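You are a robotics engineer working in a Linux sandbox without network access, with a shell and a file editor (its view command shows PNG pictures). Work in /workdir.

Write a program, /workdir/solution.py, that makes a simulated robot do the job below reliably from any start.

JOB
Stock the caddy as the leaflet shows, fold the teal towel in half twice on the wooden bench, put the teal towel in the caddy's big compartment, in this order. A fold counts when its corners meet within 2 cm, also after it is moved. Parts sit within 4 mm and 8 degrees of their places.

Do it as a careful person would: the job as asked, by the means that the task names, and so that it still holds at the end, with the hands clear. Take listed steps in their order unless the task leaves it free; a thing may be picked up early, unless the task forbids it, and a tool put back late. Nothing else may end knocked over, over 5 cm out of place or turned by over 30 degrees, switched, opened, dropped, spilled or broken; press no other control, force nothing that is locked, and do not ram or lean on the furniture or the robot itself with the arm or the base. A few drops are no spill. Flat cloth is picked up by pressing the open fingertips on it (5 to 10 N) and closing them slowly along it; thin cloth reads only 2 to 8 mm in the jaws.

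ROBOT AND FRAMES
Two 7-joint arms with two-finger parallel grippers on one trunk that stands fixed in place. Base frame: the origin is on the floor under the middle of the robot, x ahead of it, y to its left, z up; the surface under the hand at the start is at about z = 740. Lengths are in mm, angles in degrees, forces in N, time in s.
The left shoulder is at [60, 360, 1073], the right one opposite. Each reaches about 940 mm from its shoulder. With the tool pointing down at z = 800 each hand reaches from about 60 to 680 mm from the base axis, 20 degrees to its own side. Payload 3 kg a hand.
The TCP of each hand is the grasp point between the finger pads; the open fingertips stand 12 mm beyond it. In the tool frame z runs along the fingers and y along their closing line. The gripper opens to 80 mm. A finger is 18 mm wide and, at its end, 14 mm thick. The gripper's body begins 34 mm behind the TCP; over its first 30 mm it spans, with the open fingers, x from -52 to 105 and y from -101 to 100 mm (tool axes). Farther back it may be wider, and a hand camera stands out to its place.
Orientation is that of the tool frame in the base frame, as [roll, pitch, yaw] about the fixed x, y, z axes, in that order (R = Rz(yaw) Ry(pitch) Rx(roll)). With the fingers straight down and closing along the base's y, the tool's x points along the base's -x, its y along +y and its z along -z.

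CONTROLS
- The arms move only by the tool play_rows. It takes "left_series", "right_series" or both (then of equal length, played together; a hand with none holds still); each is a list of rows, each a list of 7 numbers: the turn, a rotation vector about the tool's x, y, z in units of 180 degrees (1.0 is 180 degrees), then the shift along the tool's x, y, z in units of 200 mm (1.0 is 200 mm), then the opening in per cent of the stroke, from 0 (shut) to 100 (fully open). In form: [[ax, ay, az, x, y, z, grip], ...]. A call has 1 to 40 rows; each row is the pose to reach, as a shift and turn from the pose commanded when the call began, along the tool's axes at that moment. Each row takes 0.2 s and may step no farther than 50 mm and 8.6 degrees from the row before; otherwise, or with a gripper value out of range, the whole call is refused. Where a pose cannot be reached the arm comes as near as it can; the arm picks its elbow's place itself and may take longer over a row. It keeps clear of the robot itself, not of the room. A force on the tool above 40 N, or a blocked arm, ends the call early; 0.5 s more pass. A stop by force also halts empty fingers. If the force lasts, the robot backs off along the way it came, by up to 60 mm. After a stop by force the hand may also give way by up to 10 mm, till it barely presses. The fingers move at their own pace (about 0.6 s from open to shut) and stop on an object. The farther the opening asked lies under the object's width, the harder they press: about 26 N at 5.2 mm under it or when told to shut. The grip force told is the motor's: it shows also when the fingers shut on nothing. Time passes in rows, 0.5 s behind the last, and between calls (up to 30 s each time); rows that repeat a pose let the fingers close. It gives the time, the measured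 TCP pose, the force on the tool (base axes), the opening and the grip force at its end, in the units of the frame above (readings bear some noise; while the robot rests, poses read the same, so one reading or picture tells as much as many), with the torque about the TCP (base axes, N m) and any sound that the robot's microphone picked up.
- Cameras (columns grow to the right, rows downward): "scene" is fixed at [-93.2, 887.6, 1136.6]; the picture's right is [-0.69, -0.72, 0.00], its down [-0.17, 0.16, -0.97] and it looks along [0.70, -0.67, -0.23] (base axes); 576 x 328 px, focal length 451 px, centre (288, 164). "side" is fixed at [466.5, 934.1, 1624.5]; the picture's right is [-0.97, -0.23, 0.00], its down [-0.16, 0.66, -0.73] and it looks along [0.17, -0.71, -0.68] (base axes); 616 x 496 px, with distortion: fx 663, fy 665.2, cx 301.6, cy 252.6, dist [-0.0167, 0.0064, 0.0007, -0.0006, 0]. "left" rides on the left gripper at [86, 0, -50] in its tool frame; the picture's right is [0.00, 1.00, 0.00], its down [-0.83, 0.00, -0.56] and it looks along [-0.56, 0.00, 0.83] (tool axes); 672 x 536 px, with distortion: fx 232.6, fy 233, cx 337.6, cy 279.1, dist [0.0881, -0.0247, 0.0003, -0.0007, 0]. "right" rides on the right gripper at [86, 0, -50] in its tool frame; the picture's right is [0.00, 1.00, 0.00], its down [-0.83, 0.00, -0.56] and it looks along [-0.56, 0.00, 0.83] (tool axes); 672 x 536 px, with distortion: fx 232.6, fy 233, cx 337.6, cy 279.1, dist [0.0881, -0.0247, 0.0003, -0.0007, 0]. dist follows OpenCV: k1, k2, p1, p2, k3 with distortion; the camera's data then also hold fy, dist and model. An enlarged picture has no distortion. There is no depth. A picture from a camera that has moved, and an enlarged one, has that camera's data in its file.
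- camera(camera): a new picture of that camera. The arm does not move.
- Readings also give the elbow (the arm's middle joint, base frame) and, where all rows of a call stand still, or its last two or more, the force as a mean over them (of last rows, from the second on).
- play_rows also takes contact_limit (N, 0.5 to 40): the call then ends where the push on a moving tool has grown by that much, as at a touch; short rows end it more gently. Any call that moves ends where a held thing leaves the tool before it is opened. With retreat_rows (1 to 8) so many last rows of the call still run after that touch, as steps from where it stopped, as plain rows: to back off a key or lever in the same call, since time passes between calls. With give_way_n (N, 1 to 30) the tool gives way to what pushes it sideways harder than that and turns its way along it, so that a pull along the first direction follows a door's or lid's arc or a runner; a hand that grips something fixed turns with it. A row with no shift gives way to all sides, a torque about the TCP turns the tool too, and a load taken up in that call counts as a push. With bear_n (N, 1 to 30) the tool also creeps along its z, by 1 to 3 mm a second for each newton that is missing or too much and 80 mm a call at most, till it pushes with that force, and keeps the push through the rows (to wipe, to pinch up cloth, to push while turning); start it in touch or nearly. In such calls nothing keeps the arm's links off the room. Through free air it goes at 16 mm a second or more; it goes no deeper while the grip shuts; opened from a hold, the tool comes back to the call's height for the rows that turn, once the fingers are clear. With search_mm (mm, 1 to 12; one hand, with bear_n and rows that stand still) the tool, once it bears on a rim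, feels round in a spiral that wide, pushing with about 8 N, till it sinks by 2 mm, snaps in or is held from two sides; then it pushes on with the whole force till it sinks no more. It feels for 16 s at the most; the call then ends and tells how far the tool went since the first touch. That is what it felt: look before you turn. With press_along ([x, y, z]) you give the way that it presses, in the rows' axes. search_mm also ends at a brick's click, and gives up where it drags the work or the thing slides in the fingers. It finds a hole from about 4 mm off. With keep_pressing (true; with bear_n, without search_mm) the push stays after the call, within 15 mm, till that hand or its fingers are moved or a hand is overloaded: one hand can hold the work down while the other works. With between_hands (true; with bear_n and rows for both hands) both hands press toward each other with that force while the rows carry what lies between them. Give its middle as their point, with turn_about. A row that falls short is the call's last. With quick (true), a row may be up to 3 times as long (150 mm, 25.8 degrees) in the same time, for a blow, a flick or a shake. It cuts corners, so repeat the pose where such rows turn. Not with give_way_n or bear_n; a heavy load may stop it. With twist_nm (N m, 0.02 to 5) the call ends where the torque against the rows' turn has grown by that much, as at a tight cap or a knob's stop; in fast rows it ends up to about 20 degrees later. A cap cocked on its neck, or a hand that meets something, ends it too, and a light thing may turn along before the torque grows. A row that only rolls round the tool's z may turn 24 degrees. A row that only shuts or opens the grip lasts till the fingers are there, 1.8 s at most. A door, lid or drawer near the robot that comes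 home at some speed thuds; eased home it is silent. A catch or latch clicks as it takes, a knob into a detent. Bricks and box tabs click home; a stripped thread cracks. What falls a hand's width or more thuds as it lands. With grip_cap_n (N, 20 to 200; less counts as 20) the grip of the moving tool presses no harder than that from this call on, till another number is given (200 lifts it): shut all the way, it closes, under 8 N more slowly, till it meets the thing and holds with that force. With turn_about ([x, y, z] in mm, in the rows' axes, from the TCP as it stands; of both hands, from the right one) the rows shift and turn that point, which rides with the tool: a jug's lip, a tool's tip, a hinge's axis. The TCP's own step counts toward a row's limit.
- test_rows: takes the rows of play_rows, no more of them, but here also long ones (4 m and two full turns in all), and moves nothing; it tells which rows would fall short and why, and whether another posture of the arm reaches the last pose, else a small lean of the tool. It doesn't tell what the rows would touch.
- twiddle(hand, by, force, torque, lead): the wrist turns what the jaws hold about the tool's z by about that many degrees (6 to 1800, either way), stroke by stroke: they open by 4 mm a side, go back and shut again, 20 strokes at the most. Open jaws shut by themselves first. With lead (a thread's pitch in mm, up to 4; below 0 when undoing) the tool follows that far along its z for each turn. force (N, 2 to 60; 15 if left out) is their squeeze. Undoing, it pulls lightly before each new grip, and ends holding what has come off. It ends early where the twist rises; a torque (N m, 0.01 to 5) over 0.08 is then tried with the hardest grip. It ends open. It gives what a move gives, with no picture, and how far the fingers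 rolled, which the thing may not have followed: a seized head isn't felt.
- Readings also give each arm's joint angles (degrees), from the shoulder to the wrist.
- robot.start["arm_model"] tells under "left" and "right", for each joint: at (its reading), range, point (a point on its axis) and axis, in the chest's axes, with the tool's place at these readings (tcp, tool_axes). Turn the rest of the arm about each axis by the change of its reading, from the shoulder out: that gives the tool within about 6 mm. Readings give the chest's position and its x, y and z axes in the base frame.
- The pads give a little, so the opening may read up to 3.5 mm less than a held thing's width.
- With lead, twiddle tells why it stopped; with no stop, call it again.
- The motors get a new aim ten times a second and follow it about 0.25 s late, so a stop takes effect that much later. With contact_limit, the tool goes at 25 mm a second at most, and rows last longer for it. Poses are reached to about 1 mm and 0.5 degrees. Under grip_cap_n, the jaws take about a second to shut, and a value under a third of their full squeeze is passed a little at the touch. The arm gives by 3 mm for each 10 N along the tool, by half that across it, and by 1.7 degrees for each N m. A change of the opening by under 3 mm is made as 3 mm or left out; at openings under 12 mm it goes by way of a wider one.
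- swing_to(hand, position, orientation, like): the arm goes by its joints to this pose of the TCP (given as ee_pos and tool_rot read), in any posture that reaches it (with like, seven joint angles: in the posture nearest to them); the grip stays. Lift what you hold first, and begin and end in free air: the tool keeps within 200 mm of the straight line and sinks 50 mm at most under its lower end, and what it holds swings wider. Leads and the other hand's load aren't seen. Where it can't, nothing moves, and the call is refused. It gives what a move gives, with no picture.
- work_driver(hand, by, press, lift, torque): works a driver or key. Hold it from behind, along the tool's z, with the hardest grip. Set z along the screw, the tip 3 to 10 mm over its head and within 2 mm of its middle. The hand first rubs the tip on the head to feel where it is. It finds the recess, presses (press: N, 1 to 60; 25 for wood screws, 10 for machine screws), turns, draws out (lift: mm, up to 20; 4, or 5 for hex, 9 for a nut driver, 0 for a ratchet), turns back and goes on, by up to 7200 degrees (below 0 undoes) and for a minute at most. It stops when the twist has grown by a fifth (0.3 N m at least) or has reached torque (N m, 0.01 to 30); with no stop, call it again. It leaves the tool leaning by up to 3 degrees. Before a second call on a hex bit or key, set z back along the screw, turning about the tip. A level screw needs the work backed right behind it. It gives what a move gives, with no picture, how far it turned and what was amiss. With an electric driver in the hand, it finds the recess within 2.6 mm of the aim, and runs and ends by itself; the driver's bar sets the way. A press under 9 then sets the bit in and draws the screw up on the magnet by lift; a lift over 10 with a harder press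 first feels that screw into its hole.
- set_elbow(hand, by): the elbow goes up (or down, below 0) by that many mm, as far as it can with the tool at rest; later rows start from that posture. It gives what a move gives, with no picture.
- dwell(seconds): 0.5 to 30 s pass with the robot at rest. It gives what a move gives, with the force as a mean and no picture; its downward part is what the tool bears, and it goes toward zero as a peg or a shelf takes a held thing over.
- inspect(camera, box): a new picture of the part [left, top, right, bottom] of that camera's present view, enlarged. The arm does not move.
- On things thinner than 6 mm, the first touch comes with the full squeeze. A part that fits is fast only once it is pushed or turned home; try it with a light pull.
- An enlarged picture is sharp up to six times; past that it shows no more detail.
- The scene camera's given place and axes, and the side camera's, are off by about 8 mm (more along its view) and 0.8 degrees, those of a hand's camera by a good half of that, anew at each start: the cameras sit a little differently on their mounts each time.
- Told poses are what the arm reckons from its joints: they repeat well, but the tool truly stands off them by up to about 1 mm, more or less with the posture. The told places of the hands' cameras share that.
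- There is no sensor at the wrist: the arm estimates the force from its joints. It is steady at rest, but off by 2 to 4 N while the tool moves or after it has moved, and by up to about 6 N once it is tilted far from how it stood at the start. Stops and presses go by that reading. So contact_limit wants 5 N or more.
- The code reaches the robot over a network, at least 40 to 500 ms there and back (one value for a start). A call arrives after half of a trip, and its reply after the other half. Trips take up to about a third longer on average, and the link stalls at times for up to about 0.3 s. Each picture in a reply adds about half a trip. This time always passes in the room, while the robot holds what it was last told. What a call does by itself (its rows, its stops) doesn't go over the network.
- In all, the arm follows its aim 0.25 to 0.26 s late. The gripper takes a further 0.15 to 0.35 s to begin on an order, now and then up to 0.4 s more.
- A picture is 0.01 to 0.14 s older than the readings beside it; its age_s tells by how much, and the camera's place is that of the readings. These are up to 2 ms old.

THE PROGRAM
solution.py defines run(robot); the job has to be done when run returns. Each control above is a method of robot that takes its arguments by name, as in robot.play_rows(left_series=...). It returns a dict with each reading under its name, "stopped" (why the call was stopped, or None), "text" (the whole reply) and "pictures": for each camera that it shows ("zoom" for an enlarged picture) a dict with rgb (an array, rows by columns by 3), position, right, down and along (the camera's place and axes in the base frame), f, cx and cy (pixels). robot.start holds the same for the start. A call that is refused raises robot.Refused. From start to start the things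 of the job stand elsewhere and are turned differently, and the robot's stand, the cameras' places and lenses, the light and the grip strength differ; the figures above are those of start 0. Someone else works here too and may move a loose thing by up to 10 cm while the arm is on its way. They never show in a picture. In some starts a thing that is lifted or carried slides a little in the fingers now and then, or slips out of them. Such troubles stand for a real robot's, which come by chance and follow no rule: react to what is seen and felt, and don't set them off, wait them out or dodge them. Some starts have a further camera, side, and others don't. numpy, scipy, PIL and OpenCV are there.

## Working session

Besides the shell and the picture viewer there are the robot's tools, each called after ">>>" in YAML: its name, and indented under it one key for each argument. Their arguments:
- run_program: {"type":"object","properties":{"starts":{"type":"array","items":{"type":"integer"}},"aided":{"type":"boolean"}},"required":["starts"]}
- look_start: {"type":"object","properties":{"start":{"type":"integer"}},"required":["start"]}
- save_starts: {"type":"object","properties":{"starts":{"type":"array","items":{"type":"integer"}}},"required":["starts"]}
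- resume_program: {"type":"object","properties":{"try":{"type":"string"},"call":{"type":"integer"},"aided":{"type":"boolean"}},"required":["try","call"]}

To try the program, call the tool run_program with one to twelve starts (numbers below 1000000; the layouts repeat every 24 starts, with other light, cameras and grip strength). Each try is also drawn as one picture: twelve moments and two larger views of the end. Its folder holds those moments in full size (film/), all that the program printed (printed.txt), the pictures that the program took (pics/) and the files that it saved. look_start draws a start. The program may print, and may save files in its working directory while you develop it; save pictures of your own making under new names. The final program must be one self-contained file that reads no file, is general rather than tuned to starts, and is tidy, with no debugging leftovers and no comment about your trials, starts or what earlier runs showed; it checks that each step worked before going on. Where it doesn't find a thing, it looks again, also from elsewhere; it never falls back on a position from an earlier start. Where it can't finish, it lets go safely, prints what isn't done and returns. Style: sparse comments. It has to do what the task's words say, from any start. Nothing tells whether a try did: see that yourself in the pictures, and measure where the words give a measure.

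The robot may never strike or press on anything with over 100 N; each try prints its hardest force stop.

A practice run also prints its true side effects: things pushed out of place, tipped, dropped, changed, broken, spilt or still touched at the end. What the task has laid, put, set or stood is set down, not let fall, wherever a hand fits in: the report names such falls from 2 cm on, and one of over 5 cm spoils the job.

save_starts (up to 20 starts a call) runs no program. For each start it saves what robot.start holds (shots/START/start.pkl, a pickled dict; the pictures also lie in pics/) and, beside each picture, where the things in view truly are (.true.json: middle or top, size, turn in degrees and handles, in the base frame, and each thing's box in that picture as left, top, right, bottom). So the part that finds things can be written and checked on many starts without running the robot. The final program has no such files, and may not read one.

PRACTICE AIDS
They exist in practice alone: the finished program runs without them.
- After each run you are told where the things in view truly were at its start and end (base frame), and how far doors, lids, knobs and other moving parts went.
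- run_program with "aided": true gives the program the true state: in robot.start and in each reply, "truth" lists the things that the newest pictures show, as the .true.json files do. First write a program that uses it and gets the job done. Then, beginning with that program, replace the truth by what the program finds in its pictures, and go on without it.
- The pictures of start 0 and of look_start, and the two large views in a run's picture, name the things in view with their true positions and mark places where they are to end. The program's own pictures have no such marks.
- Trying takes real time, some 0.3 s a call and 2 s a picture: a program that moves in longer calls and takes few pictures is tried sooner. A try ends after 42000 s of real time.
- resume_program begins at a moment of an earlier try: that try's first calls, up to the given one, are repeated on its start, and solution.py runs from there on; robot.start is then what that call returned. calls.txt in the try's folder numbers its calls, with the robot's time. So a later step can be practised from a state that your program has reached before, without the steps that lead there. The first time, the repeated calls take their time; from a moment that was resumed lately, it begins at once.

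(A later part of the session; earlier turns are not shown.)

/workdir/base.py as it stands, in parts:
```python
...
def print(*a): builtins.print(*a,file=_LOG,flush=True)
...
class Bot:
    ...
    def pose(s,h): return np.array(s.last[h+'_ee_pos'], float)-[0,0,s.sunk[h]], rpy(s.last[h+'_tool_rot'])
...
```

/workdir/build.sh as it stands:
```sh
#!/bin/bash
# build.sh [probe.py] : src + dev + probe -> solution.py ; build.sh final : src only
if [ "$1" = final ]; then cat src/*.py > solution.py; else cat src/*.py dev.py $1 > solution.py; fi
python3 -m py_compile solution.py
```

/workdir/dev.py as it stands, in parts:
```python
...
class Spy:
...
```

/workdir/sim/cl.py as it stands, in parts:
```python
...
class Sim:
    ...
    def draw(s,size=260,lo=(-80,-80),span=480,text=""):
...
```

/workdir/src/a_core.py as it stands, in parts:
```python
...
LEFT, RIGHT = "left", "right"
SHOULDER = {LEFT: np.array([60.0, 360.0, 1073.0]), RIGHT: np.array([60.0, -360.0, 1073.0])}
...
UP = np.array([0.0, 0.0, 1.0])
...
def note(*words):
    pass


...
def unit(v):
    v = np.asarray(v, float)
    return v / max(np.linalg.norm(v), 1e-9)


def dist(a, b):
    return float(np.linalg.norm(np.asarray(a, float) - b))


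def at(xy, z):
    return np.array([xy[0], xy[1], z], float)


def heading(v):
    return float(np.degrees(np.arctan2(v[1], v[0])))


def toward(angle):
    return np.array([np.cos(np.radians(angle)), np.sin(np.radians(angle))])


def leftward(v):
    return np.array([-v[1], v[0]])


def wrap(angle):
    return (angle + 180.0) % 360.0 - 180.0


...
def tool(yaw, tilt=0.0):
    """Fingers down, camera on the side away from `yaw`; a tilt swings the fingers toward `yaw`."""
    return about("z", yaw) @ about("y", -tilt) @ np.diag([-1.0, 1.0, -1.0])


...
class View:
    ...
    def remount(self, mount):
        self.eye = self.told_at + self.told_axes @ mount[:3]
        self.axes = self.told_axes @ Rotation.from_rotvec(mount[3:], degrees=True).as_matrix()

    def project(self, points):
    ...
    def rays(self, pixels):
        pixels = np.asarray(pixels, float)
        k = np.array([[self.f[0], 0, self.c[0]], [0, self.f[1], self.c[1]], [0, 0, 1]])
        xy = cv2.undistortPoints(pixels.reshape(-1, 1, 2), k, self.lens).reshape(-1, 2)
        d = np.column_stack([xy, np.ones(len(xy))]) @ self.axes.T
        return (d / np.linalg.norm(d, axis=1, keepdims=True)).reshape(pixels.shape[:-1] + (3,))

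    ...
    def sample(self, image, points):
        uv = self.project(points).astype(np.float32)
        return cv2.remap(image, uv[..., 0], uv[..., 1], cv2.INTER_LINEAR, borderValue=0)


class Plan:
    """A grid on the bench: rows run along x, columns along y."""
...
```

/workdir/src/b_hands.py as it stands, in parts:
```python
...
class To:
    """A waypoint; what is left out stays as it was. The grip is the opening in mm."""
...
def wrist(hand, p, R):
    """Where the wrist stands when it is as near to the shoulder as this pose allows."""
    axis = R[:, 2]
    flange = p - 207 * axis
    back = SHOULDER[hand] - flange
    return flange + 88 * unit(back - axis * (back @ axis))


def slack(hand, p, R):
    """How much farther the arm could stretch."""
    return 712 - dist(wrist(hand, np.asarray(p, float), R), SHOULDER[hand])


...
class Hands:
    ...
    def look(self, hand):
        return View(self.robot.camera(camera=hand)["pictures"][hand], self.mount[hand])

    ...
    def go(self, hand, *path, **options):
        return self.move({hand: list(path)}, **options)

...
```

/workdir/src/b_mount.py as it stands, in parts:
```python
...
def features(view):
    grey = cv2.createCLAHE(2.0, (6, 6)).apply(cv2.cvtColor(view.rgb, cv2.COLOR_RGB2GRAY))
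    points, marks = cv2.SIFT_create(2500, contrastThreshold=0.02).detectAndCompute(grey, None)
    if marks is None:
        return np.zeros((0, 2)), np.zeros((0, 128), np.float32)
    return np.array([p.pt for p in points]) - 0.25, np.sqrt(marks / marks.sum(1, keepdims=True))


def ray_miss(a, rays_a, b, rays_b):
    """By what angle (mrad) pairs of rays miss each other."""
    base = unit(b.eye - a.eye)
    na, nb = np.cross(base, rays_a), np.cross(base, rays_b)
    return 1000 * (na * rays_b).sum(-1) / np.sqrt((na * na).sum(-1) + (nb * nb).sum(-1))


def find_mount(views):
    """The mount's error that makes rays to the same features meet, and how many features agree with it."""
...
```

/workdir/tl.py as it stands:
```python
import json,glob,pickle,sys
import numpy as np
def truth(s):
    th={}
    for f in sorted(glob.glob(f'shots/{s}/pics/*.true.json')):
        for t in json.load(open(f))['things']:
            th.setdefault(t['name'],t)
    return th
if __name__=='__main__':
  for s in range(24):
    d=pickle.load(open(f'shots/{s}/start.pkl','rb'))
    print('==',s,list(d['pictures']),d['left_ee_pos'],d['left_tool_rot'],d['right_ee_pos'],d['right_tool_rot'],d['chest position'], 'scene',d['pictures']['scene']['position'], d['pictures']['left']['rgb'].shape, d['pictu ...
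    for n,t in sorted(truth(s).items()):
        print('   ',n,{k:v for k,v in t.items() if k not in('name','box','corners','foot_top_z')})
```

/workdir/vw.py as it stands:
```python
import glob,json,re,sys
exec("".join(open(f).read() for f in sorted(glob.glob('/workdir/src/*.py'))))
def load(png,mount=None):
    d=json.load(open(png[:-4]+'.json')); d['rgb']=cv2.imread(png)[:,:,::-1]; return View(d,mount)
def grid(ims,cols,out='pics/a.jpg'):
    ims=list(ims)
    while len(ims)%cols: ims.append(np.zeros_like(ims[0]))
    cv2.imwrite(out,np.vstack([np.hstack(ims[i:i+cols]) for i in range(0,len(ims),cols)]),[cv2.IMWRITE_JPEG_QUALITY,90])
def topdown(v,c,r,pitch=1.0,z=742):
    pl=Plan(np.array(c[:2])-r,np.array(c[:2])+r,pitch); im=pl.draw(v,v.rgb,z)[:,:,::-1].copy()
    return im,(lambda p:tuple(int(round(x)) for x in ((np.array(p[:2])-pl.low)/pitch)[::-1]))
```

View /workdir/pics/a.jpg

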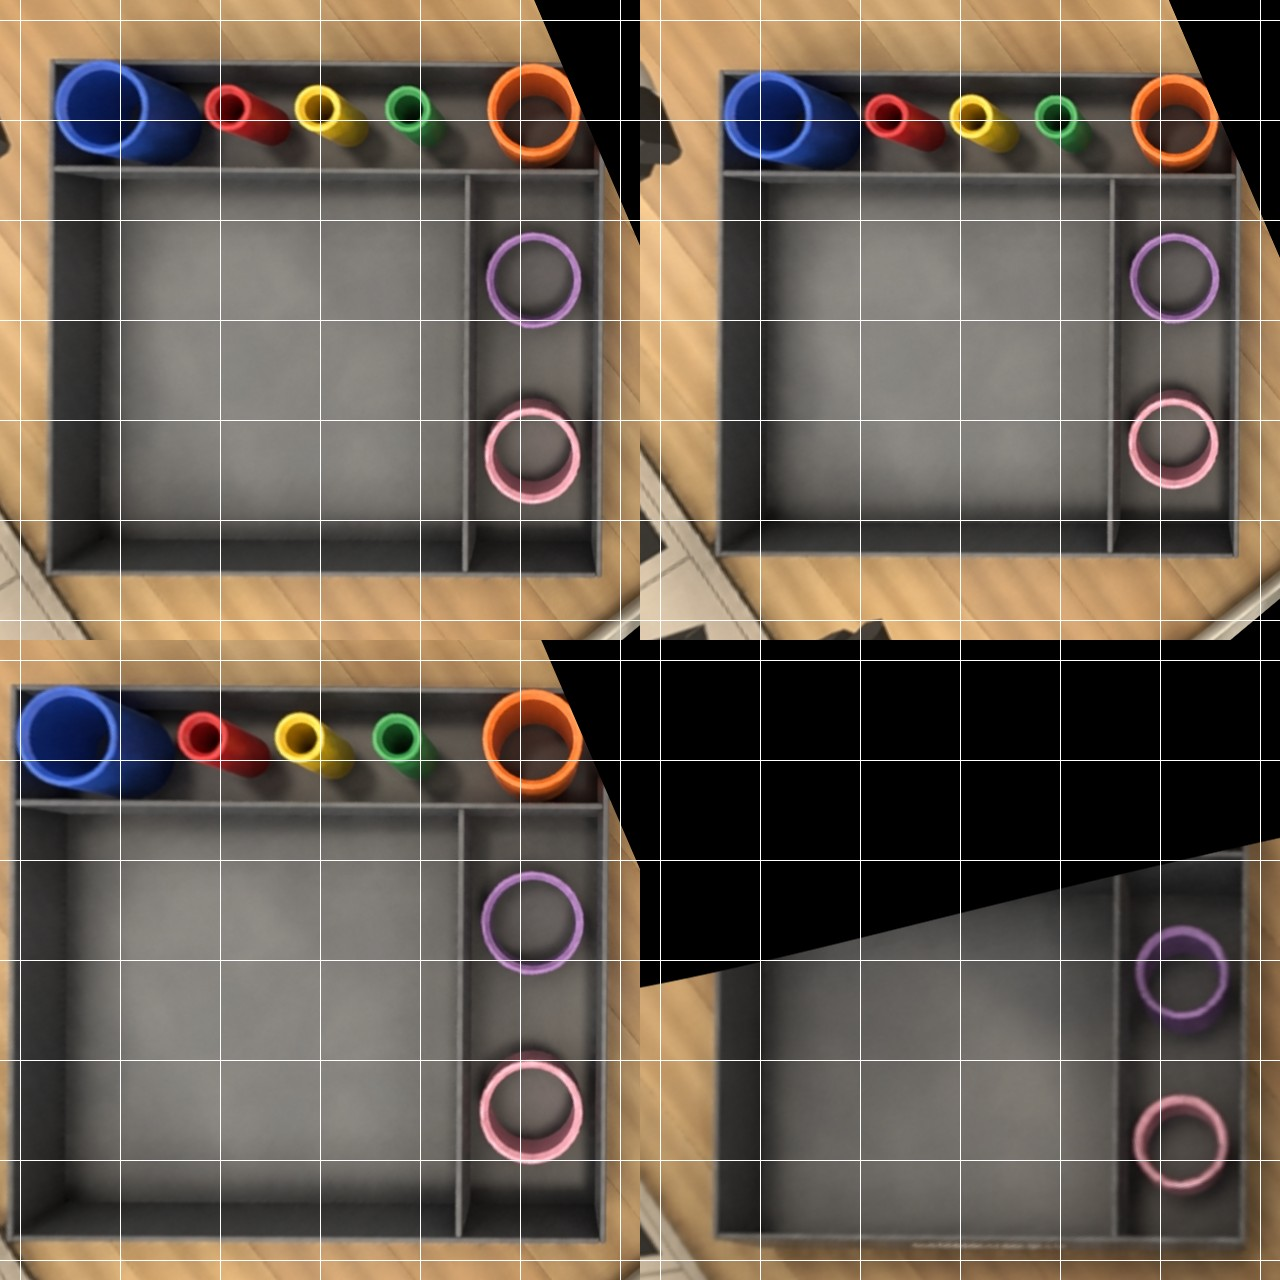

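```bash
cd /workdir && cat > t_geo.py <<'EOF'
exec(open('vw.py').read())
from tl import truth
import pickle,os
np.set_printoptions(precision=2,suppress=True,linewidth=150)
G={'blue':[-107,105,785,19,23],'red':[-45,105,785,7.5,11],'yellow':[0,105,785,7.5,11],'green':[45,105,785,7.5,11],'orange':[107,105,785,19,23],'purple':[107,20,768,22,25],'pink':[107,-72,768,22,25]}
COL={'blue':(60,100,210),'red':(220,50,60),'yellow':(240,210,50),'green':(60,170,90),'orange':(245,130,50),'purple':(170,120,210),'pink':(245,160,180)}
def ring(v,c,rin,rout,col,search=8,pitch=0.25):
    R=rout+3; n=int(R/pitch); g=np.mgrid[-n:n+1,-n:n+1]*pitch; r=np.hypot(*g)
    ramp=lambda e:np.clip((r-e)/0.6+0.5,0,1)
    band=lambda a,b:(ramp(a)-ramp(b))/(ramp(a)-ramp(b)).sum()
    T=(band(rin,rout)-0.5*band(rin-2,rin)-0.5*band(rout,rout+2)).astype(np.float32)
    pl=Plan(c[:2]-R-search,c[:2]+R+search,pitch)
    uv=v.project(c)
    if not(15<uv[0]<v.rgb.shape[1]-15 and 15<uv[1]<v.rgb.shape[0]-15): return None
    im=pl.draw(v,(v.rgb@unit(col)).astype(np.float32),c[2])
    S=cv2.matchTemplate(im,T,cv2.TM_CCORR); i=np.array(np.unravel_index(S.argmax(),S.shape))
    return at(pl.low+(i+n)*pitch,c[2]),S.max()
def place(pose,g): return at(pose[:2]+g[0]*toward(pose[2])+g[1]*toward(pose[2]+90),g[2])
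if __name__=='__main__':
  S=(0,9,15,20); V={};M={};P={}
  for s in S:
    fs=sorted(glob.glob(f'runs/038_start{s}/pics/*_left.png')); M[s],n=find_mount([load(f) for f in fs])
    V[s]=[load(f,M[s]) for f in fs+sorted(glob.glob(f'runs/038_start{s}/pics/*_zoom.png'))[:1]]
    c=truth(s)['grey caddy']; P[s]=np.array([*c['centre'][:2],c['yaw']])
  N=list(G)
  for it in range(3):
    obs=[]
    for s in S:
        for v in V[s]:
            for k in N:
                r=ring(v,place(P[s],G[k]),G[k][3],G[k][4],COL[k],8 if it==0 else 4)
                if r and r[1]>15 and v.rays(v.project(r[0]))[2]<-0.6: obs.append((s,v,k,v.project(r[0])))
    def un(x):
        for i,s in enumerate(S):
            M[s]=x[9*i:9*i+6]; P[s]=x[9*i+6:9*i+9]
            for v in V[s]: v.remount(M[s])
        for i,k in enumerate(N): G[k][:3]=x[36+3*i:39+3*i]
    def res(x):
        un(x); r=[v.project(place(P[s],G[k]))-uv for s,v,k,uv in obs]
        for s in S:
            c=truth(s)['grey caddy']; r.append((P[s]-[*c['centre'][:2],c['yaw']])*0.5); r.append(M[s]/[5,5,5,.5,.5,.5]*0.3)
        return np.concatenate(r)
    x=np.concatenate([np.r_[M[s],P[s]] for s in S]+[G[k][:3] for k in N])
    o=least_squares(res,x,loss='cauchy',f_scale=0.5); r=res(o.x)
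    print(len(obs),np.median(np.abs(r)),np.percentile(np.abs(r),90))
    for k in N: print(k,np.array(G[k]))
    for s in S: print(s,M[s],P[s],truth(s)['grey caddy']['centre'],truth(s)['grey caddy']['yaw'])
  for k in N:
    prof=0
    for s in S:
        v=V[s][-1]; c=place(P[s],G[k]); rr=np.arange(3,30,.25); a=np.radians(np.arange(0,360,5))
        pts=c+np.stack([rr[:,None]*np.cos(a),rr[:,None]*np.sin(a),0*rr[:,None]*a],-1)
        prof=prof+np.median(v.sample((v.rgb@unit(COL[k])).astype(np.float32),pts),1)
    d=np.gradient(prof); print(k,rr[d.argmax()],rr[d.argmin()])
  pickle.dump((G,M,P),open('geo.pkl','wb'))
EOF
python3 t_geo.py; python3 -c "
import pickle
for s in range(24): print(pickle.load(open(f'shots/{s}/start.pkl','rb'))['chest position'],end=' ')"
```

```text
139 0.09878472775697844 0.29657851963666526
blue [-108.87  106.9   784.65   19.     23.  ]
red [-45.95 107.29 784.69   7.5   11.  ]
yellow [ -0.87 107.77 784.34   7.5   11.  ]
green [ 44.14 107.88 784.4    7.5   11.  ]
orange [107.26 107.81 784.3   19.    23.  ]
purple [107.43  20.78 761.63  22.    25.  ]
pink [107.65 -75.28 761.48  22.    25.  ]
0 [-2.52  1.36 -1.47 -0.65  0.23 -0.45] [ 727.51   93.11 -109.98] [726.0, 94.0, 762.0] -110.0
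9 [ 0.8  -1.1   1.69  0.21  0.16 -0.28] [ 794.43  100.76 -109.69] [795.0, 101.0, 762.0] -110.0
15 [ 5.29 -0.77  0.69  0.15  0.21 -0.03] [739.6  -65.31 141.45] [738.0, -65.0, 762.0] 142.0
20 [-5.53 -1.21  0.92  0.24  0.05 -0.33] [ 747.9   154.25 -123.88] [748.0, 154.0, 762.0] -124.0
141 0.10081980381195876 0.27990192845023504
blue [-108.86  106.86  784.81   19.     23.  ]
red [-45.9  107.28 784.74   7.5   11.  ]
yellow [ -0.88 107.66 784.41   7.5   11.  ]
green [ 44.14 107.79 784.45   7.5   11.  ]
orange [107.24 107.74 784.23  19.    23.  ]
purple [107.44  20.67 760.88  22.    25.  ]
pink [107.55 -75.3  760.84  22.    25.  ]
0 [-2.68  1.1  -1.43 -0.68  0.25 -0.44] [ 727.46   93.11 -109.99] [726.0, 94.0, 762.0] -110.0
9 [ 0.73 -1.02  1.74  0.22  0.17 -0.27] [ 794.41  100.74 -109.68] [795.0, 101.0, 762.0] -110.0
15 [ 5.15 -1.07  0.41  0.08  0.24  0.02] [739.43 -65.31 141.45] [738.0, -65.0, 762.0] 142.0
20 [-5.82 -1.18  0.93  0.23  0.1  -0.31] [ 747.9   154.24 -123.88] [748.0, 154.0, 762.0] -124.0
140 0.09054599133122565 0.2909499849961321
blue [-108.83  106.89  784.78   19.     23.  ]
red [-45.89 107.33 784.67   7.5   11.  ]
yellow [ -0.89 107.63 784.39   7.5   11.  ]
green [ 44.12 107.77 784.41   7.5   11.  ]
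orange [107.22 107.66 784.26  19.    23.  ]
purple [107.4   20.63 760.81  22.    25.  ]
pink [107.58 -75.31 760.71  22.    25.  ]
0 [-2.64  1.08 -1.38 -0.69  0.26 -0.43] [ 727.48   93.19 -110.  ] [726.0, 94.0, 762.0] -110.0
9 [ 0.6  -0.92  1.79  0.23  0.19 -0.27] [ 794.43  100.76 -109.67] [795.0, 101.0, 762.0] -110.0
15 [ 5.29 -0.95  0.56  0.11  0.22  0.  ] [739.42 -65.27 141.45] [738.0, -65.0, 762.0] 142.0
20 [-6.06 -1.04  0.88  0.25  0.13 -0.31] [ 747.93  154.22 -123.87] [748.0, 154.0, 762.0] -124.0
blue 18.75 23.25
red 7.0 11.5
yellow 7.0 11.5
green 7.25 11.5
orange 19.0 23.0
purple 22.0 26.0
pink 22.0 26.25
[-0.0, 0.2, 1073.1] [-0.0, -0.3, 1073.0] [0.2, -0.2, 1073.0] [0.2, -0.0, 1073.0] [0.1, 0.2, 1073.2] [-0.2, 0.1, 1072.9] [0.1, -0.1, 1072.9] [-0.1, -0.1, 1073.1] [-0.0, 0.1, 1073.1] [-0.1, -0.0, 1073.0] [-0.1, -0.1, 1073.0] [0.0, -0.1, 1072.9] [0.1, -0.2, 1073.1] [-0.1, -0.0, 1072.8] [-0.1, 0.1, 1072.9] [-0.0, -0.0, 1073.0] [-0.1, -0.0, 1073.1] [-0.0, -0.1, 1072.9] [0.1, -0.1, 1072.9] [-0.1, 0.1, 1073.0] [0.0, -0.1, 1073.2] [-0.1, 0.1, 1073.2] [-0.0, -0.2, 1072.9] [0.1, 0.2, 1073.0] 
```

```bash
cd /workdir
rm src/b_mount.py.bak 2>/dev/null; mv src/b_mount.py sift_mount.py
cat > t_r.py <<'EOF'
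exec(open('vw.py').read())
from tl import truth
G={'blue':(-108,107.5),'red':(-45,107.5),'yellow':(0,107.5),'green':(45,107.5),'orange':(108,107.5),'purple':(108,20.5),'pink':(108,-75.5)}
for s in range(24):
    t=truth(s); c=t['grey caddy']; out=[]
    for k,g in G.items():
        p=np.array(c['centre'][:2])+g[0]*toward(c['yaw'])+g[1]*toward(c['yaw']+90)
        out.append('%s %d/%d'%(k[:2],dist(p,SHOULDER[LEFT][:2]),dist(p,SHOULDER[RIGHT][:2])))
    az=heading(np.array(c['centre'][:2])-SHOULDER[LEFT][:2])
    print(s,'yaw %4d rel %4d'%(c['yaw'],wrap(c['yaw']+90-az)),' '.join(out),'| pick',[int(dist(t[n]['centre'][:2],SHOULDER[LEFT][:2])) for n in('blue bottle','orange bottle','purple jar','pink jar')], np.array(t['orange bottle']['centre'][:2])-t['white drying tray']['centre'][:2], np.array(t['blue bottle']['centre'][:2])-t['white drying tray']['centre'][:2])
EOF
python3 t_r.py
cat > q14.py <<'EOF'
def camera_at(eye, target, hand_up):
    along = unit(np.array(target, float) - eye); right = unit(np.cross(hand_up, along)); down = np.cross(along, right)
    return np.column_stack([right, down, along]) @ np.array([[0, 1, 0], [-0.829, 0, -0.559], [-0.559, 0, 0.829]])

def run(robot):
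    robot = Spy(robot); h = Hands(robot)
    P = np.array([520., 120, 1000])
    h.go(LEFT, To(P, tool(0)))
    h.go(RIGHT, To([520, -230, 1050], tool(90, 55)))
    note(h.p(RIGHT), h.R(RIGHT).ravel())
    for yaw, grip in ((0, 80), (-90, 80), (-90, 12), (-180, 36), (90, 44)):
        if yaw == 90: h.go(LEFT, To(R=tool(-90)), To(R=tool(0)))
        h.go(LEFT, To(P, tool(yaw), grip), To(), To(), To())
        note(h.p(LEFT), h.read["left_tool_rot"])
        h.look(RIGHT); robot.camera(camera="side")
EOF
./build.sh q14.py
```

```text
Traceback (most recent call last):
  File "/workdir/t_r.py", line 10, in <module>
    print(s,'yaw %4d rel %4d'%(c['yaw'],wrap(c['yaw']+90-az)),' '.join(out),'| pick',[int(dist(t[n]['centre'][:2],SHOULDER[LEFT][:2])) for n in('blue bottle','orange bottle','purple jar','pink jar')], np.array(t['orange bottle']['centre'][:2])-t['white drying tray']['centre'][:2], np.array(t['blue bottle']['centre'][:2])-t['white drying tray']['centre'][:2])
                                                                                                                                                                                                                                                    ~^^^^^^^^^^^^^^^^^^^^^
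KeyError: 'white drying tray'
```

>>> run_program:
  starts: [0]
  aided: true

```text
start 0: the program ran to its end; ended at 28 s after 18 calls; force stops 0; side effects: none; picture: runs/039_start0/film.png
truly, at the start (base frame, mm): grey caddy middle [726.0, 94.0, 762.0], turned -110.0 degrees; green brush middle [652.0, 425.0, 758.0], turned -90.0 degrees; red brush middle [652.0, 385.0, 758.0], turned -90.0 degrees; yellow brush middle [652.0, 345.0, 758.0], turned -90.0 degrees; orange bottle middle [858.0, 419.0, 805.0], turned -90.0 degrees; blue bottle middle [858.0, 351.0, 805.0], turned -90.0 degrees; purple jar middle [784.0, 349.0, 768.0], turned -90.0 degrees; pink jar middle [784.0, 421.0, 768.0], turned -90.0 degrees; teal towel middle [691.0, -304.0, 759.0], its own corners [[695.0, -267.0, 742.0], [781.0, -342.0, 741.0], [719.0, -344.0, 783.0], [552.0, -250.0, 741.0]], 34% lying open; wooden bench top [930.0, 150.0, 740.0], turned -90.0 degrees; caddy's big compartment top [712.0, 136.0, 744.0], turned -110.0 degrees
truly, at the end (base frame, mm): grey caddy middle [726.0, 94.0, 762.0], turned -110.0 degrees; green brush middle [652.0, 425.0, 758.0], turned -90.0 degrees; red brush middle [652.0, 385.0, 758.0], turned -90.0 degrees; yellow brush middle [652.0, 345.0, 758.0], turned -90.0 degrees; orange bottle middle [858.0, 419.0, 805.0], turned -90.0 degrees; blue bottle middle [858.0, 351.0, 805.0], turned -90.0 degrees; purple jar middle [784.0, 349.0, 768.0], turned -90.0 degrees; pink jar middle [784.0, 421.0, 768.0], turned -90.0 degrees; teal towel middle [691.0, -304.0, 759.0], its own corners [[695.0, -267.0, 742.0], [781.0, -342.0, 741.0], [719.0, -344.0, 783.0], [552.0, -250.0, 741.0]], 34% lying open; wooden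 bench top [930.0, 150.0, 740.0], turned -90.0 degrees; caddy's big compartment top [712.0, 136.0, 744.0], turned -110.0 degrees; white drying tray middle [730.0, 385.0, 749.0], turned -90.0 degrees
```

```bash
cd /workdir && sed -i "s/, np.array(t\['orange bottle'\].*$/, t['orange bottle']['centre'],t['blue bottle']['centre'],t['red brush']['centre'][:2])/" t_r.py && python3 t_r.py; cat runs/039_start0/log.txt | grep -v TRUTH; cat > t_g.py <<'EOF'
exec(open('vw.py').read())
fs=sorted(glob.glob('runs/039_start0/pics/*_right.png'))[1:]
P=np.array([520.,120,1000]); ims=[]
for f,(yaw,plane) in zip(fs,((0,'x'),(-90,'y'),(-90,'y'),(-180,'x'))):
    v=load(f,np.array([0.6,4.3,0,-.6,-.3,.15])); R=tool(yaw)
    a,b=np.meshgrid(np.arange(-160,160,.5),np.arange(-280,40,.5))
    ax=R[:,0] if plane=='x' else R[:,1]
    im=v.sample(v.rgb,P+a[...,None]*ax+b[...,None]*R[:,2])[:,:,::-1].copy()
    for k in range(-150,151,50): cv2.line(im,(320+2*k,0),(320+2*k,640),(0,0,255),1)
    for k in range(-250,41,50): cv2.line(im,(0,560+2*k),(640,560+2*k),(0,0,255),1)
    ims.append(im); print((v.eye-P)@R)
grid(ims,2)
EOF
python3 t_g.py
```

```text
0 yaw -110 rel    1 bl 828/956 re 824/907 ye 824/873 gr 827/839 or 834/795 pu 748/734 pi 654/674 | pick [798, 800, 724, 726] [858.0, 419.0, 805.0] [858.0, 351.0, 805.0] [652.0, 385.0]
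1 yaw -123 rel   -9 bl 913/972 re 899/918 ye 892/881 gr 886/844 or 883/793 pu 796/743 pi 700/695 | pick [850, 831, 776, 774] [876.0, 518.0, 801.0] [908.0, 301.0, 805.0] [702.0, 335.0]
2 yaw  -92 rel   15 bl 862/1040 re 871/1004 ye 880/979 gr 891/956 or 911/927 pu 830/850 pi 741/767 | pick [848, 848, 774, 776] [901.0, 475.0, 801.0] [908.0, 351.0, 805.0] [702.0, 385.0]
3 yaw  105 rel -140 bl 755/665 re 707/678 ye 674/690 gr 643/706 or 602/731 pu 672/810 pi 754/899 | pick [788, 802, 726, 724] [860.0, 420.0, 801.0] [846.0, 293.0, 805.0] [652.0, 335.0]
4 yaw   84 rel -158 bl 700/613 re 668/650 ye 648/679 gr 630/709 or 611/754 pu 695/815 pi 788/888 | pick [781, 798, 726, 724] [858.0, 369.0, 805.0] [840.0, 314.0, 805.0] [652.0, 335.0]
5 yaw -162 rel  -42 bl 927/854 re 885/791 ye 857/746 gr 830/701 or 795/638 pu 723/645 pi 647/666 | pick [813, 761, 741, 729] [821.0, 390.0, 801.0] [858.0, 201.0, 805.0] [652.0, 235.0]
6 yaw  -90 rel   18 bl 756/964 re 768/925 ye 780/900 gr 794/875 or 817/844 pu 738/768 pi 653/688 | pick [798, 791, 724, 726] [828.0, 550.0, 801.0] [858.0, 351.0, 805.0] [652.0, 385.0]
7 yaw   27 rel  142 bl 595/690 re 634/751 ye 663/795 gr 695/840 or 741/902 pu 801/891 pi 872/888 | pick [786, 798, 726, 724] [858.0, 369.0, 805.0] [843.0, 291.0, 805.0] [652.0, 335.0]
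8 yaw  -76 rel   37 bl 748/921 re 778/898 ye 802/883 gr 827/871 or 865/858 pu 800/773 pi 733/679 | pick [800, 770, 726, 724] [824.0, 456.0, 801.0] [858.0, 301.0, 805.0] [652.0, 335.0]
9 yaw -110 rel    0 bl 894/1019 re 888/970 ye 886/937 gr 887/905 or 892/861 pu 805/799 pi 710/736 | pick [848, 871, 774, 776] [916.0, 526.0, 801.0] [908.0, 351.0, 805.0] [702.0, 385.0]
10 yaw  -13 rel  103 bl 613/775 re 676/813 ye 721/842 gr 766/872 or 828/917 pu 840/859 pi 863/802 | pick [790, 819, 732, 725] [878.0, 401.0, 801.0] [841.0, 241.0, 805.0] [652.0, 285.0]
11 yaw   68 rel -171 bl 700/599 re 683/647 ye 675/683 gr 669/721 or 666/774 pu 753/822 pi 849/882 | pick [805, 822, 732, 725] [880.0, 420.0, 801.0] [859.0, 260.0, 805.0] [652.0, 285.0]
12 yaw -178 rel  -67 bl 856/861 re 800/803 ye 761/762 gr 722/722 or 670/667 pu 624/715 pi 585/776 | pick [798, 834, 724, 726] [881.0, 508.0, 801.0] [858.0, 351.0, 805.0] [652.0, 385.0]
13 yaw  -78 rel   32 bl 732/947 re 757/919 ye 777/902 gr 799/886 or 833/867 pu 763/783 pi 690/692 | pick [798, 810, 724, 726] [853.0, 526.0, 801.0] [858.0, 351.0, 805.0] [652.0, 385.0]
14 yaw  -79 rel   38 bl 776/898 re 806/875 ye 831/862 gr 856/850 or 895/838 pu 830/752 pi 763/658 | pick [805, 827, 732, 725] [887.0, 391.0, 801.0] [858.0, 251.0, 805.0] [652.0, 285.0]
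15 yaw  142 rel  -95 bl 904/711 re 841/672 ye 796/646 gr 751/623 or 688/595 pu 690/675 pi 705/765 | pick [813, 872, 741, 729] [932.0, 357.0, 801.0] [858.0, 201.0, 805.0] [652.0, 235.0]
16 yaw    8 rel  128 bl 622/693 re 674/748 ye 712/788 gr 751/829 or 806/887 pu 850/857 pi 905/833 | pick [800, 799, 732, 725] [858.0, 319.0, 805.0] [845.0, 202.0, 801.0] [652.0, 285.0]
17 yaw -121 rel    0 bl 906/900 re 900/850 ye 899/815 gr 900/782 or 905/736 pu 818/677 pi 723/618 | pick [813, 804, 741, 729] [864.0, 347.0, 801.0] [858.0, 201.0, 805.0] [652.0, 235.0]
18 yaw  124 rel -114 bl 861/667 re 801/647 ye 757/637 gr 714/629 or 655/624 pu 689/711 pi 737/807 | pick [813, 779, 741, 729] [839.0, 383.0, 801.0] [858.0, 201.0, 805.0] [652.0, 235.0]
19 yaw -169 rel  -55 bl 882/867 re 832/806 ye 798/762 gr 764/718 or 720/658 pu 659/687 pi 600/730 | pick [802, 798, 726, 724] [858.0, 369.0, 805.0] [861.0, 312.0, 805.0] [652.0, 335.0]
20 yaw -124 rel  -17 bl 855/998 re 834/940 ye 821/899 gr 810/859 or 800/804 pu 713/765 pi 619/732 | pick [799, 800, 725, 732] [855.0, 454.0, 805.0] [858.0, 401.0, 805.0] [652.0, 435.0]
21 yaw -165 rel  -46 bl 912/849 re 867/786 ye 837/742 gr 808/697 or 770/634 pu 701/649 pi 630/678 | pick [805, 843, 732, 725] [902.0, 416.0, 801.0] [858.0, 251.0, 805.0] [652.0, 285.0]
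22 yaw  -80 rel   27 bl 732/974 re 752/943 ye 769/922 gr 788/904 or 818/881 pu 744/799 pi 666/711 | pick [799, 795, 725, 732] [825.0, 577.0, 801.0] [858.0, 401.0, 805.0] [652.0, 435.0]
23 yaw   80 rel -161 bl 739/631 re 710/668 ye 693/697 gr 678/728 or 662/773 pu 748/834 pi 842/907 | pick [805, 799, 732, 725] [858.0, 319.0, 805.0] [858.0, 251.0, 805.0] [652.0, 285.0]
  2   7.2 [520,-230,1050] [0,-1,0,-0.6,-0,0.8,-0.8,-0,-0.6]
  3   8.6 [520,120,1000] [-180,0,180]
  6  12.4 [520,119,1000] [-180,0,90]
  9  14.6 [520,120,1000] [180,0,90]
 12  18.4 [520,120,1000] [-180,0,0]
 16  27.8 [520,119,1000] [180,0,-90]
[ 2.16267665e-01 -4.39343914e+02 -1.32973327e+01]
[-4.39243914e+02 -2.15837914e-01 -1.32973943e+01]
[-4.39243944e+02 -2.16052857e-01 -1.32973639e+01]
[-2.15837914e-01  4.39343914e+02 -1.32973943e+01]
```

View /workdir/pics/a.jpg

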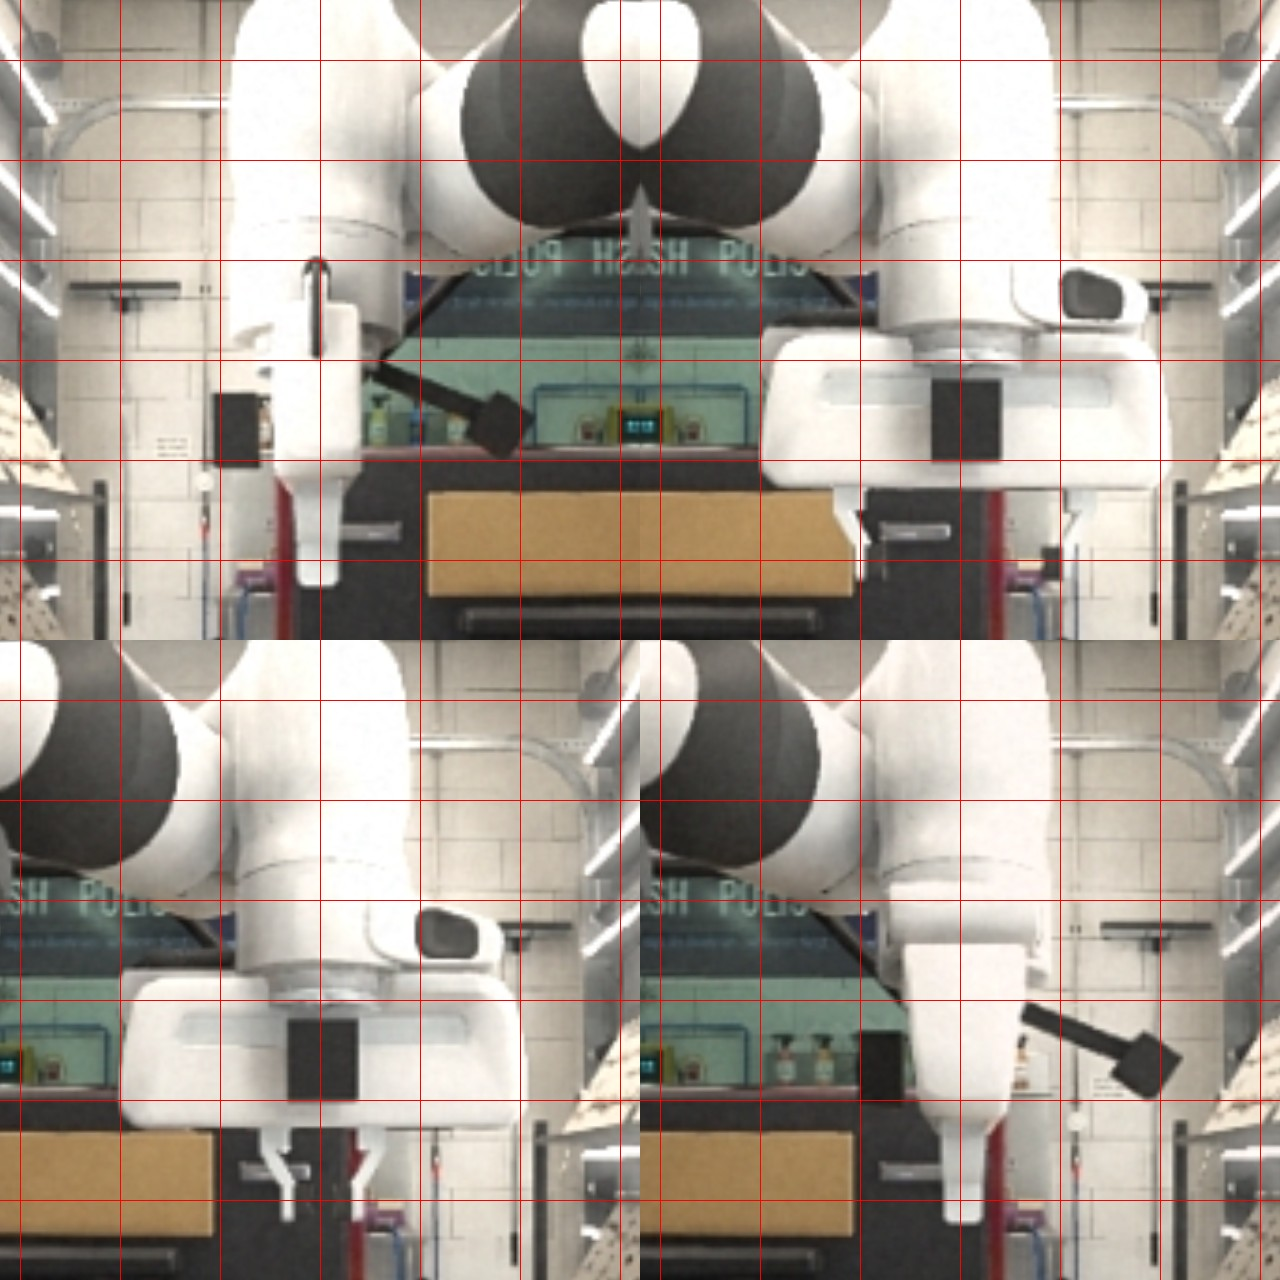

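```bash
cd /workdir
cat > t_parts.py <<'EOF'
exec(open('vw.py').read())
from tl import truth
import pickle
G,M,P=pickle.load(open('geo.pkl','rb'))
ims=[]
def show(v,o,a,b,ra,rb,step=10):
    A,B=np.meshgrid(np.arange(*ra,.25),np.arange(rb[1],rb[0],-.25))
    im=v.sample(v.rgb,np.array(o)+A[...,None]*a+B[...,None]*b)[:,:,::-1].copy()
    for k in range(int(ra[0]/step)*step,int(ra[1]),step): cv2.line(im,(int(4*(k-ra[0])),0),(int(4*(k-ra[0])),12 if k else 40),(0,0,255),1)
    for k in range(int(rb[0]/step)*step,int(rb[1]),step):
        y=int(4*(rb[1]-k)); cv2.line(im,(0,y),(im.shape[1],y),(0,0,255) if k%50==0 else (255,255,255),1); cv2.putText(im,str(k),(0,y),0,.4,(0,0,0),1)
    return im
s=9; t=truth(s)
v=load(glob.glob(f'runs/038_start{s}/pics/026_zoom.png')[0],M[s])
c=np.array(t['red brush']['centre'])
ims.append(show(v,c-[77,0,0],np.array([0,1.,0]),np.array([1.,0,0]),(-70,70),(-10,190)))
fs=sorted(glob.glob(f'runs/038_start{s}/pics/*_left.png'))
v=load(fs[3],M[s]); v=load(fs[-1],M[s])
for n in ('blue bottle','purple jar'):
    c=np.array(t[n]['centre']); d=unit((c-v.eye)[:2])
    ims.append(show(v,at(c,744),at(leftward(d),0),UP,(-40,40),(-30,170)))
cv2.imwrite('pics/a.jpg',np.hstack(ims))
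exec(open('sift_mount.py').read())
for s in (0,9,15,20):
    vs=[load(f,M[s]) for f in sorted(glob.glob(f'runs/038_start{s}/pics/*_left.png'))]; F=[features(v) for v in vs]; pts=[]
    for i,a in enumerate(vs):
        for j,b in enumerate(vs[:i]):
            near=cv2.BFMatcher().knnMatch(F[i][1],F[j][1],k=2); ix=np.array([(m.queryIdx,m.trainIdx) for m,n in near if m.distance<.75*n.distance])
            ra,rb=a.rays(F[i][0][ix[:,0]]),b.rays(F[j][0][ix[:,1]]); ok=(abs(ray_miss(a,ra,b,rb))<2)&((ra*rb).sum(1)<.98)
            for p,q in zip(ra[ok],rb[ok]):
                k=np.linalg.lstsq(np.c_[p,-q],b.eye-a.eye,rcond=None)[0]; pts.append(a.eye+k[0]*p)
    pts=np.array(pts); t=truth(s); c=t['grey caddy']['centre']; q=pts[(pts[:,0]>c[0]+150)&(pts[:,0]<1300)&(abs(pts[:,1]-c[1])<200)&(pts[:,2]>760)&(pts[:,2]<1100)]
    A=np.c_[np.ones(len(q)),q[:,1]-c[1],q[:,2]-740]; o=least_squares(lambda x:A@x-q[:,0],[950,0,0.5],loss='cauchy',f_scale=2); g=abs(o.fun)<3
    print(s,c,t['wooden bench']['top'],len(q),g.sum(),o.x,q[g].min(0),q[g].max(0))
EOF
python3 t_parts.py
```

```text
0 [726.0, 94.0, 762.0] [930.0, 150.0, 740.0] 327 238 [9.59769444e+02 2.23129069e-03 5.81727581e-01] [971.29811294 -85.45016339 761.57583261] [1104.62529974  286.90617667  983.74153034]
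9 [795.0, 101.0, 762.0] [980.0, 150.0, 740.0] 380 314 [ 1.01962480e+03 -1.82908158e-01  5.91227633e-01] [1006.998778    -88.92870053  760.07637101] [1149.29561687  295.58643624  998.96166438]
15 [738.0, -65.0, 762.0] [930.0, 0.0, 740.0] 176 138 [9.69729611e+02 6.80196106e-02 5.64145409e-01] [ 981.64526546 -169.19419002  761.9948742 ] [1113.21089433  134.16927374  982.17717078]
20 [748.0, 154.0, 762.0] [930.0, 200.0, 740.0] 432 357 [ 9.64016311e+02 -4.07810037e-03  5.74861609e-01] [974.13619199 -31.80778525 760.92996894] [1109.42846557  337.45524004  996.44400505]
```

View /workdir/pics/a.jpg

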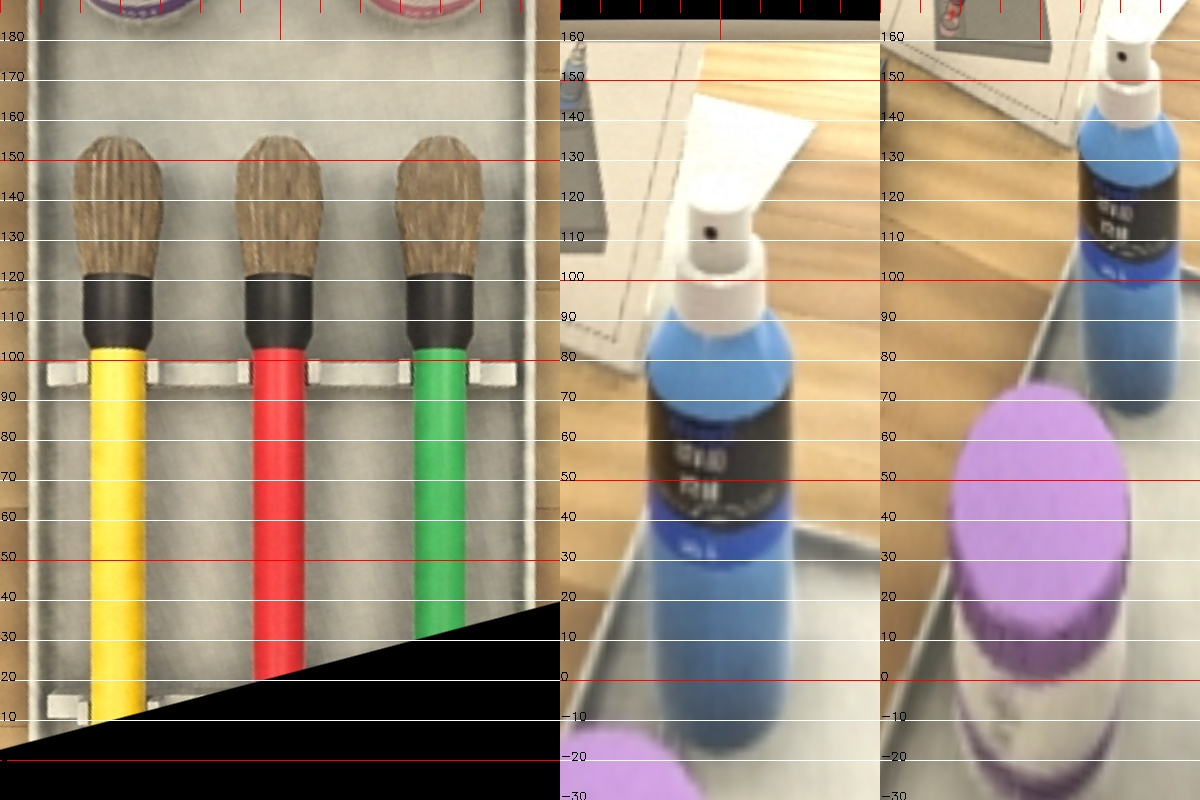

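```bash
cd /workdir
cat > t_plan.py <<'EOF'
exec(open('vw.py').read())
from tl import truth
import itertools
SOCK={'blue':(-108,107.5),'red':(-45,107.5),'yellow':(0,107.5),'green':(45,107.5),'orange':(108,107.5),'purple':(108,20.5),'pink':(108,-75.5)}
KIND=dict(blue='bottle',orange='bottle',red='brush',yellow='brush',green='brush',purple='jar',pink='jar')
PROFILE=dict(bottle=[(18,84),(11,106),(8,122)],brush=[(6.5,102),(10.5,148),(6,154)],jar=[(22,48)])
HAND=np.array([(0,0,-73,25,101,37),(-40,0,-66,12,18,19),(91,0,-66,18,18,18),(50,0,-85,30,8,16),(0,0,-200,44,44,90),(0,65,-130,35,30,20)],float)
def post(xy,prof,z0=744):
    out=[];lo=20
    for r,top in prof:
        for z in np.arange(top,lo,-14): out+= [at(xy+r*toward(a),z0+z) for a in range(0,360,30 if r>12 else 60)]+[at(xy,z0+z)]
        lo=top
    return np.array(out)
def room(hand,p,R,w,obs):
    f=[(0,s*(w/2+7),1,9,7,11) for s in(1,-1)]+[(0,s*(w/2+14),-24,12,9,13) for s in(1,-1)]
    B=np.vstack([HAND,f]); q=(obs-p)@R
    d=np.linalg.norm(np.maximum(np.abs(q[:,None]-B[:,:3])-B[:,3:],0),axis=2).min()
    d=min(d,(p[2]+HAND[:,:3]@R[2]-HAND[:,3:]@np.abs(R[2])).min()-748)
    W=wrist(hand,p,R); u=unit(SHOULDER[hand]-W); t=np.clip((obs-W)@u,0,400)
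    return min(d,np.linalg.norm(obs-W-t[:,None]*u,axis=1).min()-65,W[2]-65-745)
def twist(hand,p,R):
    o=(wrist(hand,p,R)-(p-207*R[:,2]))@R; t=heading(o)
    return (t+225)%360-225 if hand==LEFT else (t+135)%360-135
def best(hand,p,tilt,w,obs,yaws=None):
    az=heading(p[:2]-SHOULDER[hand][:2]); b=(-99,0,0,0)
    for yaw in (yaws if yaws is not None else az+np.arange(-180,180,10)):
        R=tool(yaw,tilt); s=slack(hand,p,R)+7; t=twist(hand,p,R)*(1 if hand==LEFT else -1)
        if s<b[0] or not -200<t<110: continue
        if R[:,2]@unit(p-SHOULDER[hand])<-0.2: continue
        r=room(hand,p,R,w,obs); sc=min(r,s*0.6)
        if sc>b[0]: b=(sc,r,s,wrap(yaw-az))
    return b
def scene(c,yaw,placed):
    P=lambda g:c+g[0]*toward(yaw)+g[1]*toward(yaw+90)
    o=[at(P((u,v)),770) for u in range(-145,146,12) for v in(-135,81,135)]+[at(P((u,v)),770) for v in range(-135,136,12) for u in(-145,73,145)]
    o=[np.array(o)]
    for k,g in SOCK.items():
        if KIND[k]!='jar': o.append(post(P(g),[(23 if KIND[k]=='bottle' else 11.5,41)]))
        if k in placed: o.append(post(P(g),PROFILE[KIND[k]]))
    return np.vstack(o),P
GR=dict(brush=(744+110+5,(70,65),30),bottle=(850+6,(0,15,30,45,55,-15,-30,-45,-55),38),jar=(785+5,(0,15,30,40,50,-15,-30,-40,-50),58))
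def solve(s,hands,shift=(0,0),turn=0):
    t=truth(s); c0=np.array(t['grey caddy']['centre'][:2]); c=c0+shift; yaw=t['grey caddy']['yaw']+turn
    leaf=np.array([[c0[0]+205+.58*z,c0[1]+y,740+z] for z in range(0,270,20) for y in range(-200,201,20)])
    placed=[];out=[]
    for group in (('red','yellow','green'),('blue','orange'),('purple','pink')):
        P=scene(c,yaw,[])[1]
        for k in sorted(group,key=lambda k:-dist(P(SOCK[k]),SHOULDER[LEFT][:2])):
            obs=np.vstack([scene(c,yaw,placed)[0],leaf]); z,tilts,w=GR[KIND[k]]; p=at(P(SOCK[k]),z); obs=obs[np.linalg.norm(obs-p,axis=1)<450]
            res=[]
            for hand in hands:
                if KIND[k]=='brush' and hand==RIGHT: continue
                res.append(max((best(hand,p,ti,w,obs)+(ti,hand[0]) for ti in tilts)))
                if res[-1][0]>9: break
            out.append((k,max(res))); placed.append(k)
    return out
if __name__=='__main__':
  for s in range(24):
    o=solve(s,(LEFT,RIGHT))
    print(s,' | '.join('%s %s r%d s%d y%d t%d'%(k[:2],b[5],b[1],b[2],b[3],b[4]) for k,b in o if b[0]<9 or b[5]=='r'),flush=True)
EOF
time python3 t_plan.py
```

```text
0 ye l r2 s77 y0 t70
1 ye l r9 s14 y40 t65 | gr l r8 s20 y40 t70 | bl l r12 s3 y-20 t55
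2 or l r6 s5 y20 t55 | pu r r12 s22 y30 t30
3 
4 
5 bl r r0 s59 y-180 t-45
6 
7 pi r r17 s11 y-180 t-50 | pu l r6 s47 y170 t-15
8 pu r r17 s76 y-120 t-50
9 ye l r1 s19 y0 t70
10 pu r r7 s34 y10 t40
11 
12 bl l r2 s9 y120 t-55
13 
14 or r r29 s47 y50 t55 | pu r r17 s96 y-120 t-50
15 bl r r34 s51 y110 t30
16 pi r r18 s63 y-180 t-50 | pu r r8 s28 y30 t40
17 ye l r1 s7 y0 t70 | bl l r10 s11 y-10 t55 | or r r41 s125 y50 t30
18 bl r r42 s94 y110 t30
19 bl l r3 s4 y130 t-55
20 
21 bl r r11 s3 y20 t15
22 
23 
real	0m10.954s
user	0m11.060s
sys	0m0.068s
```

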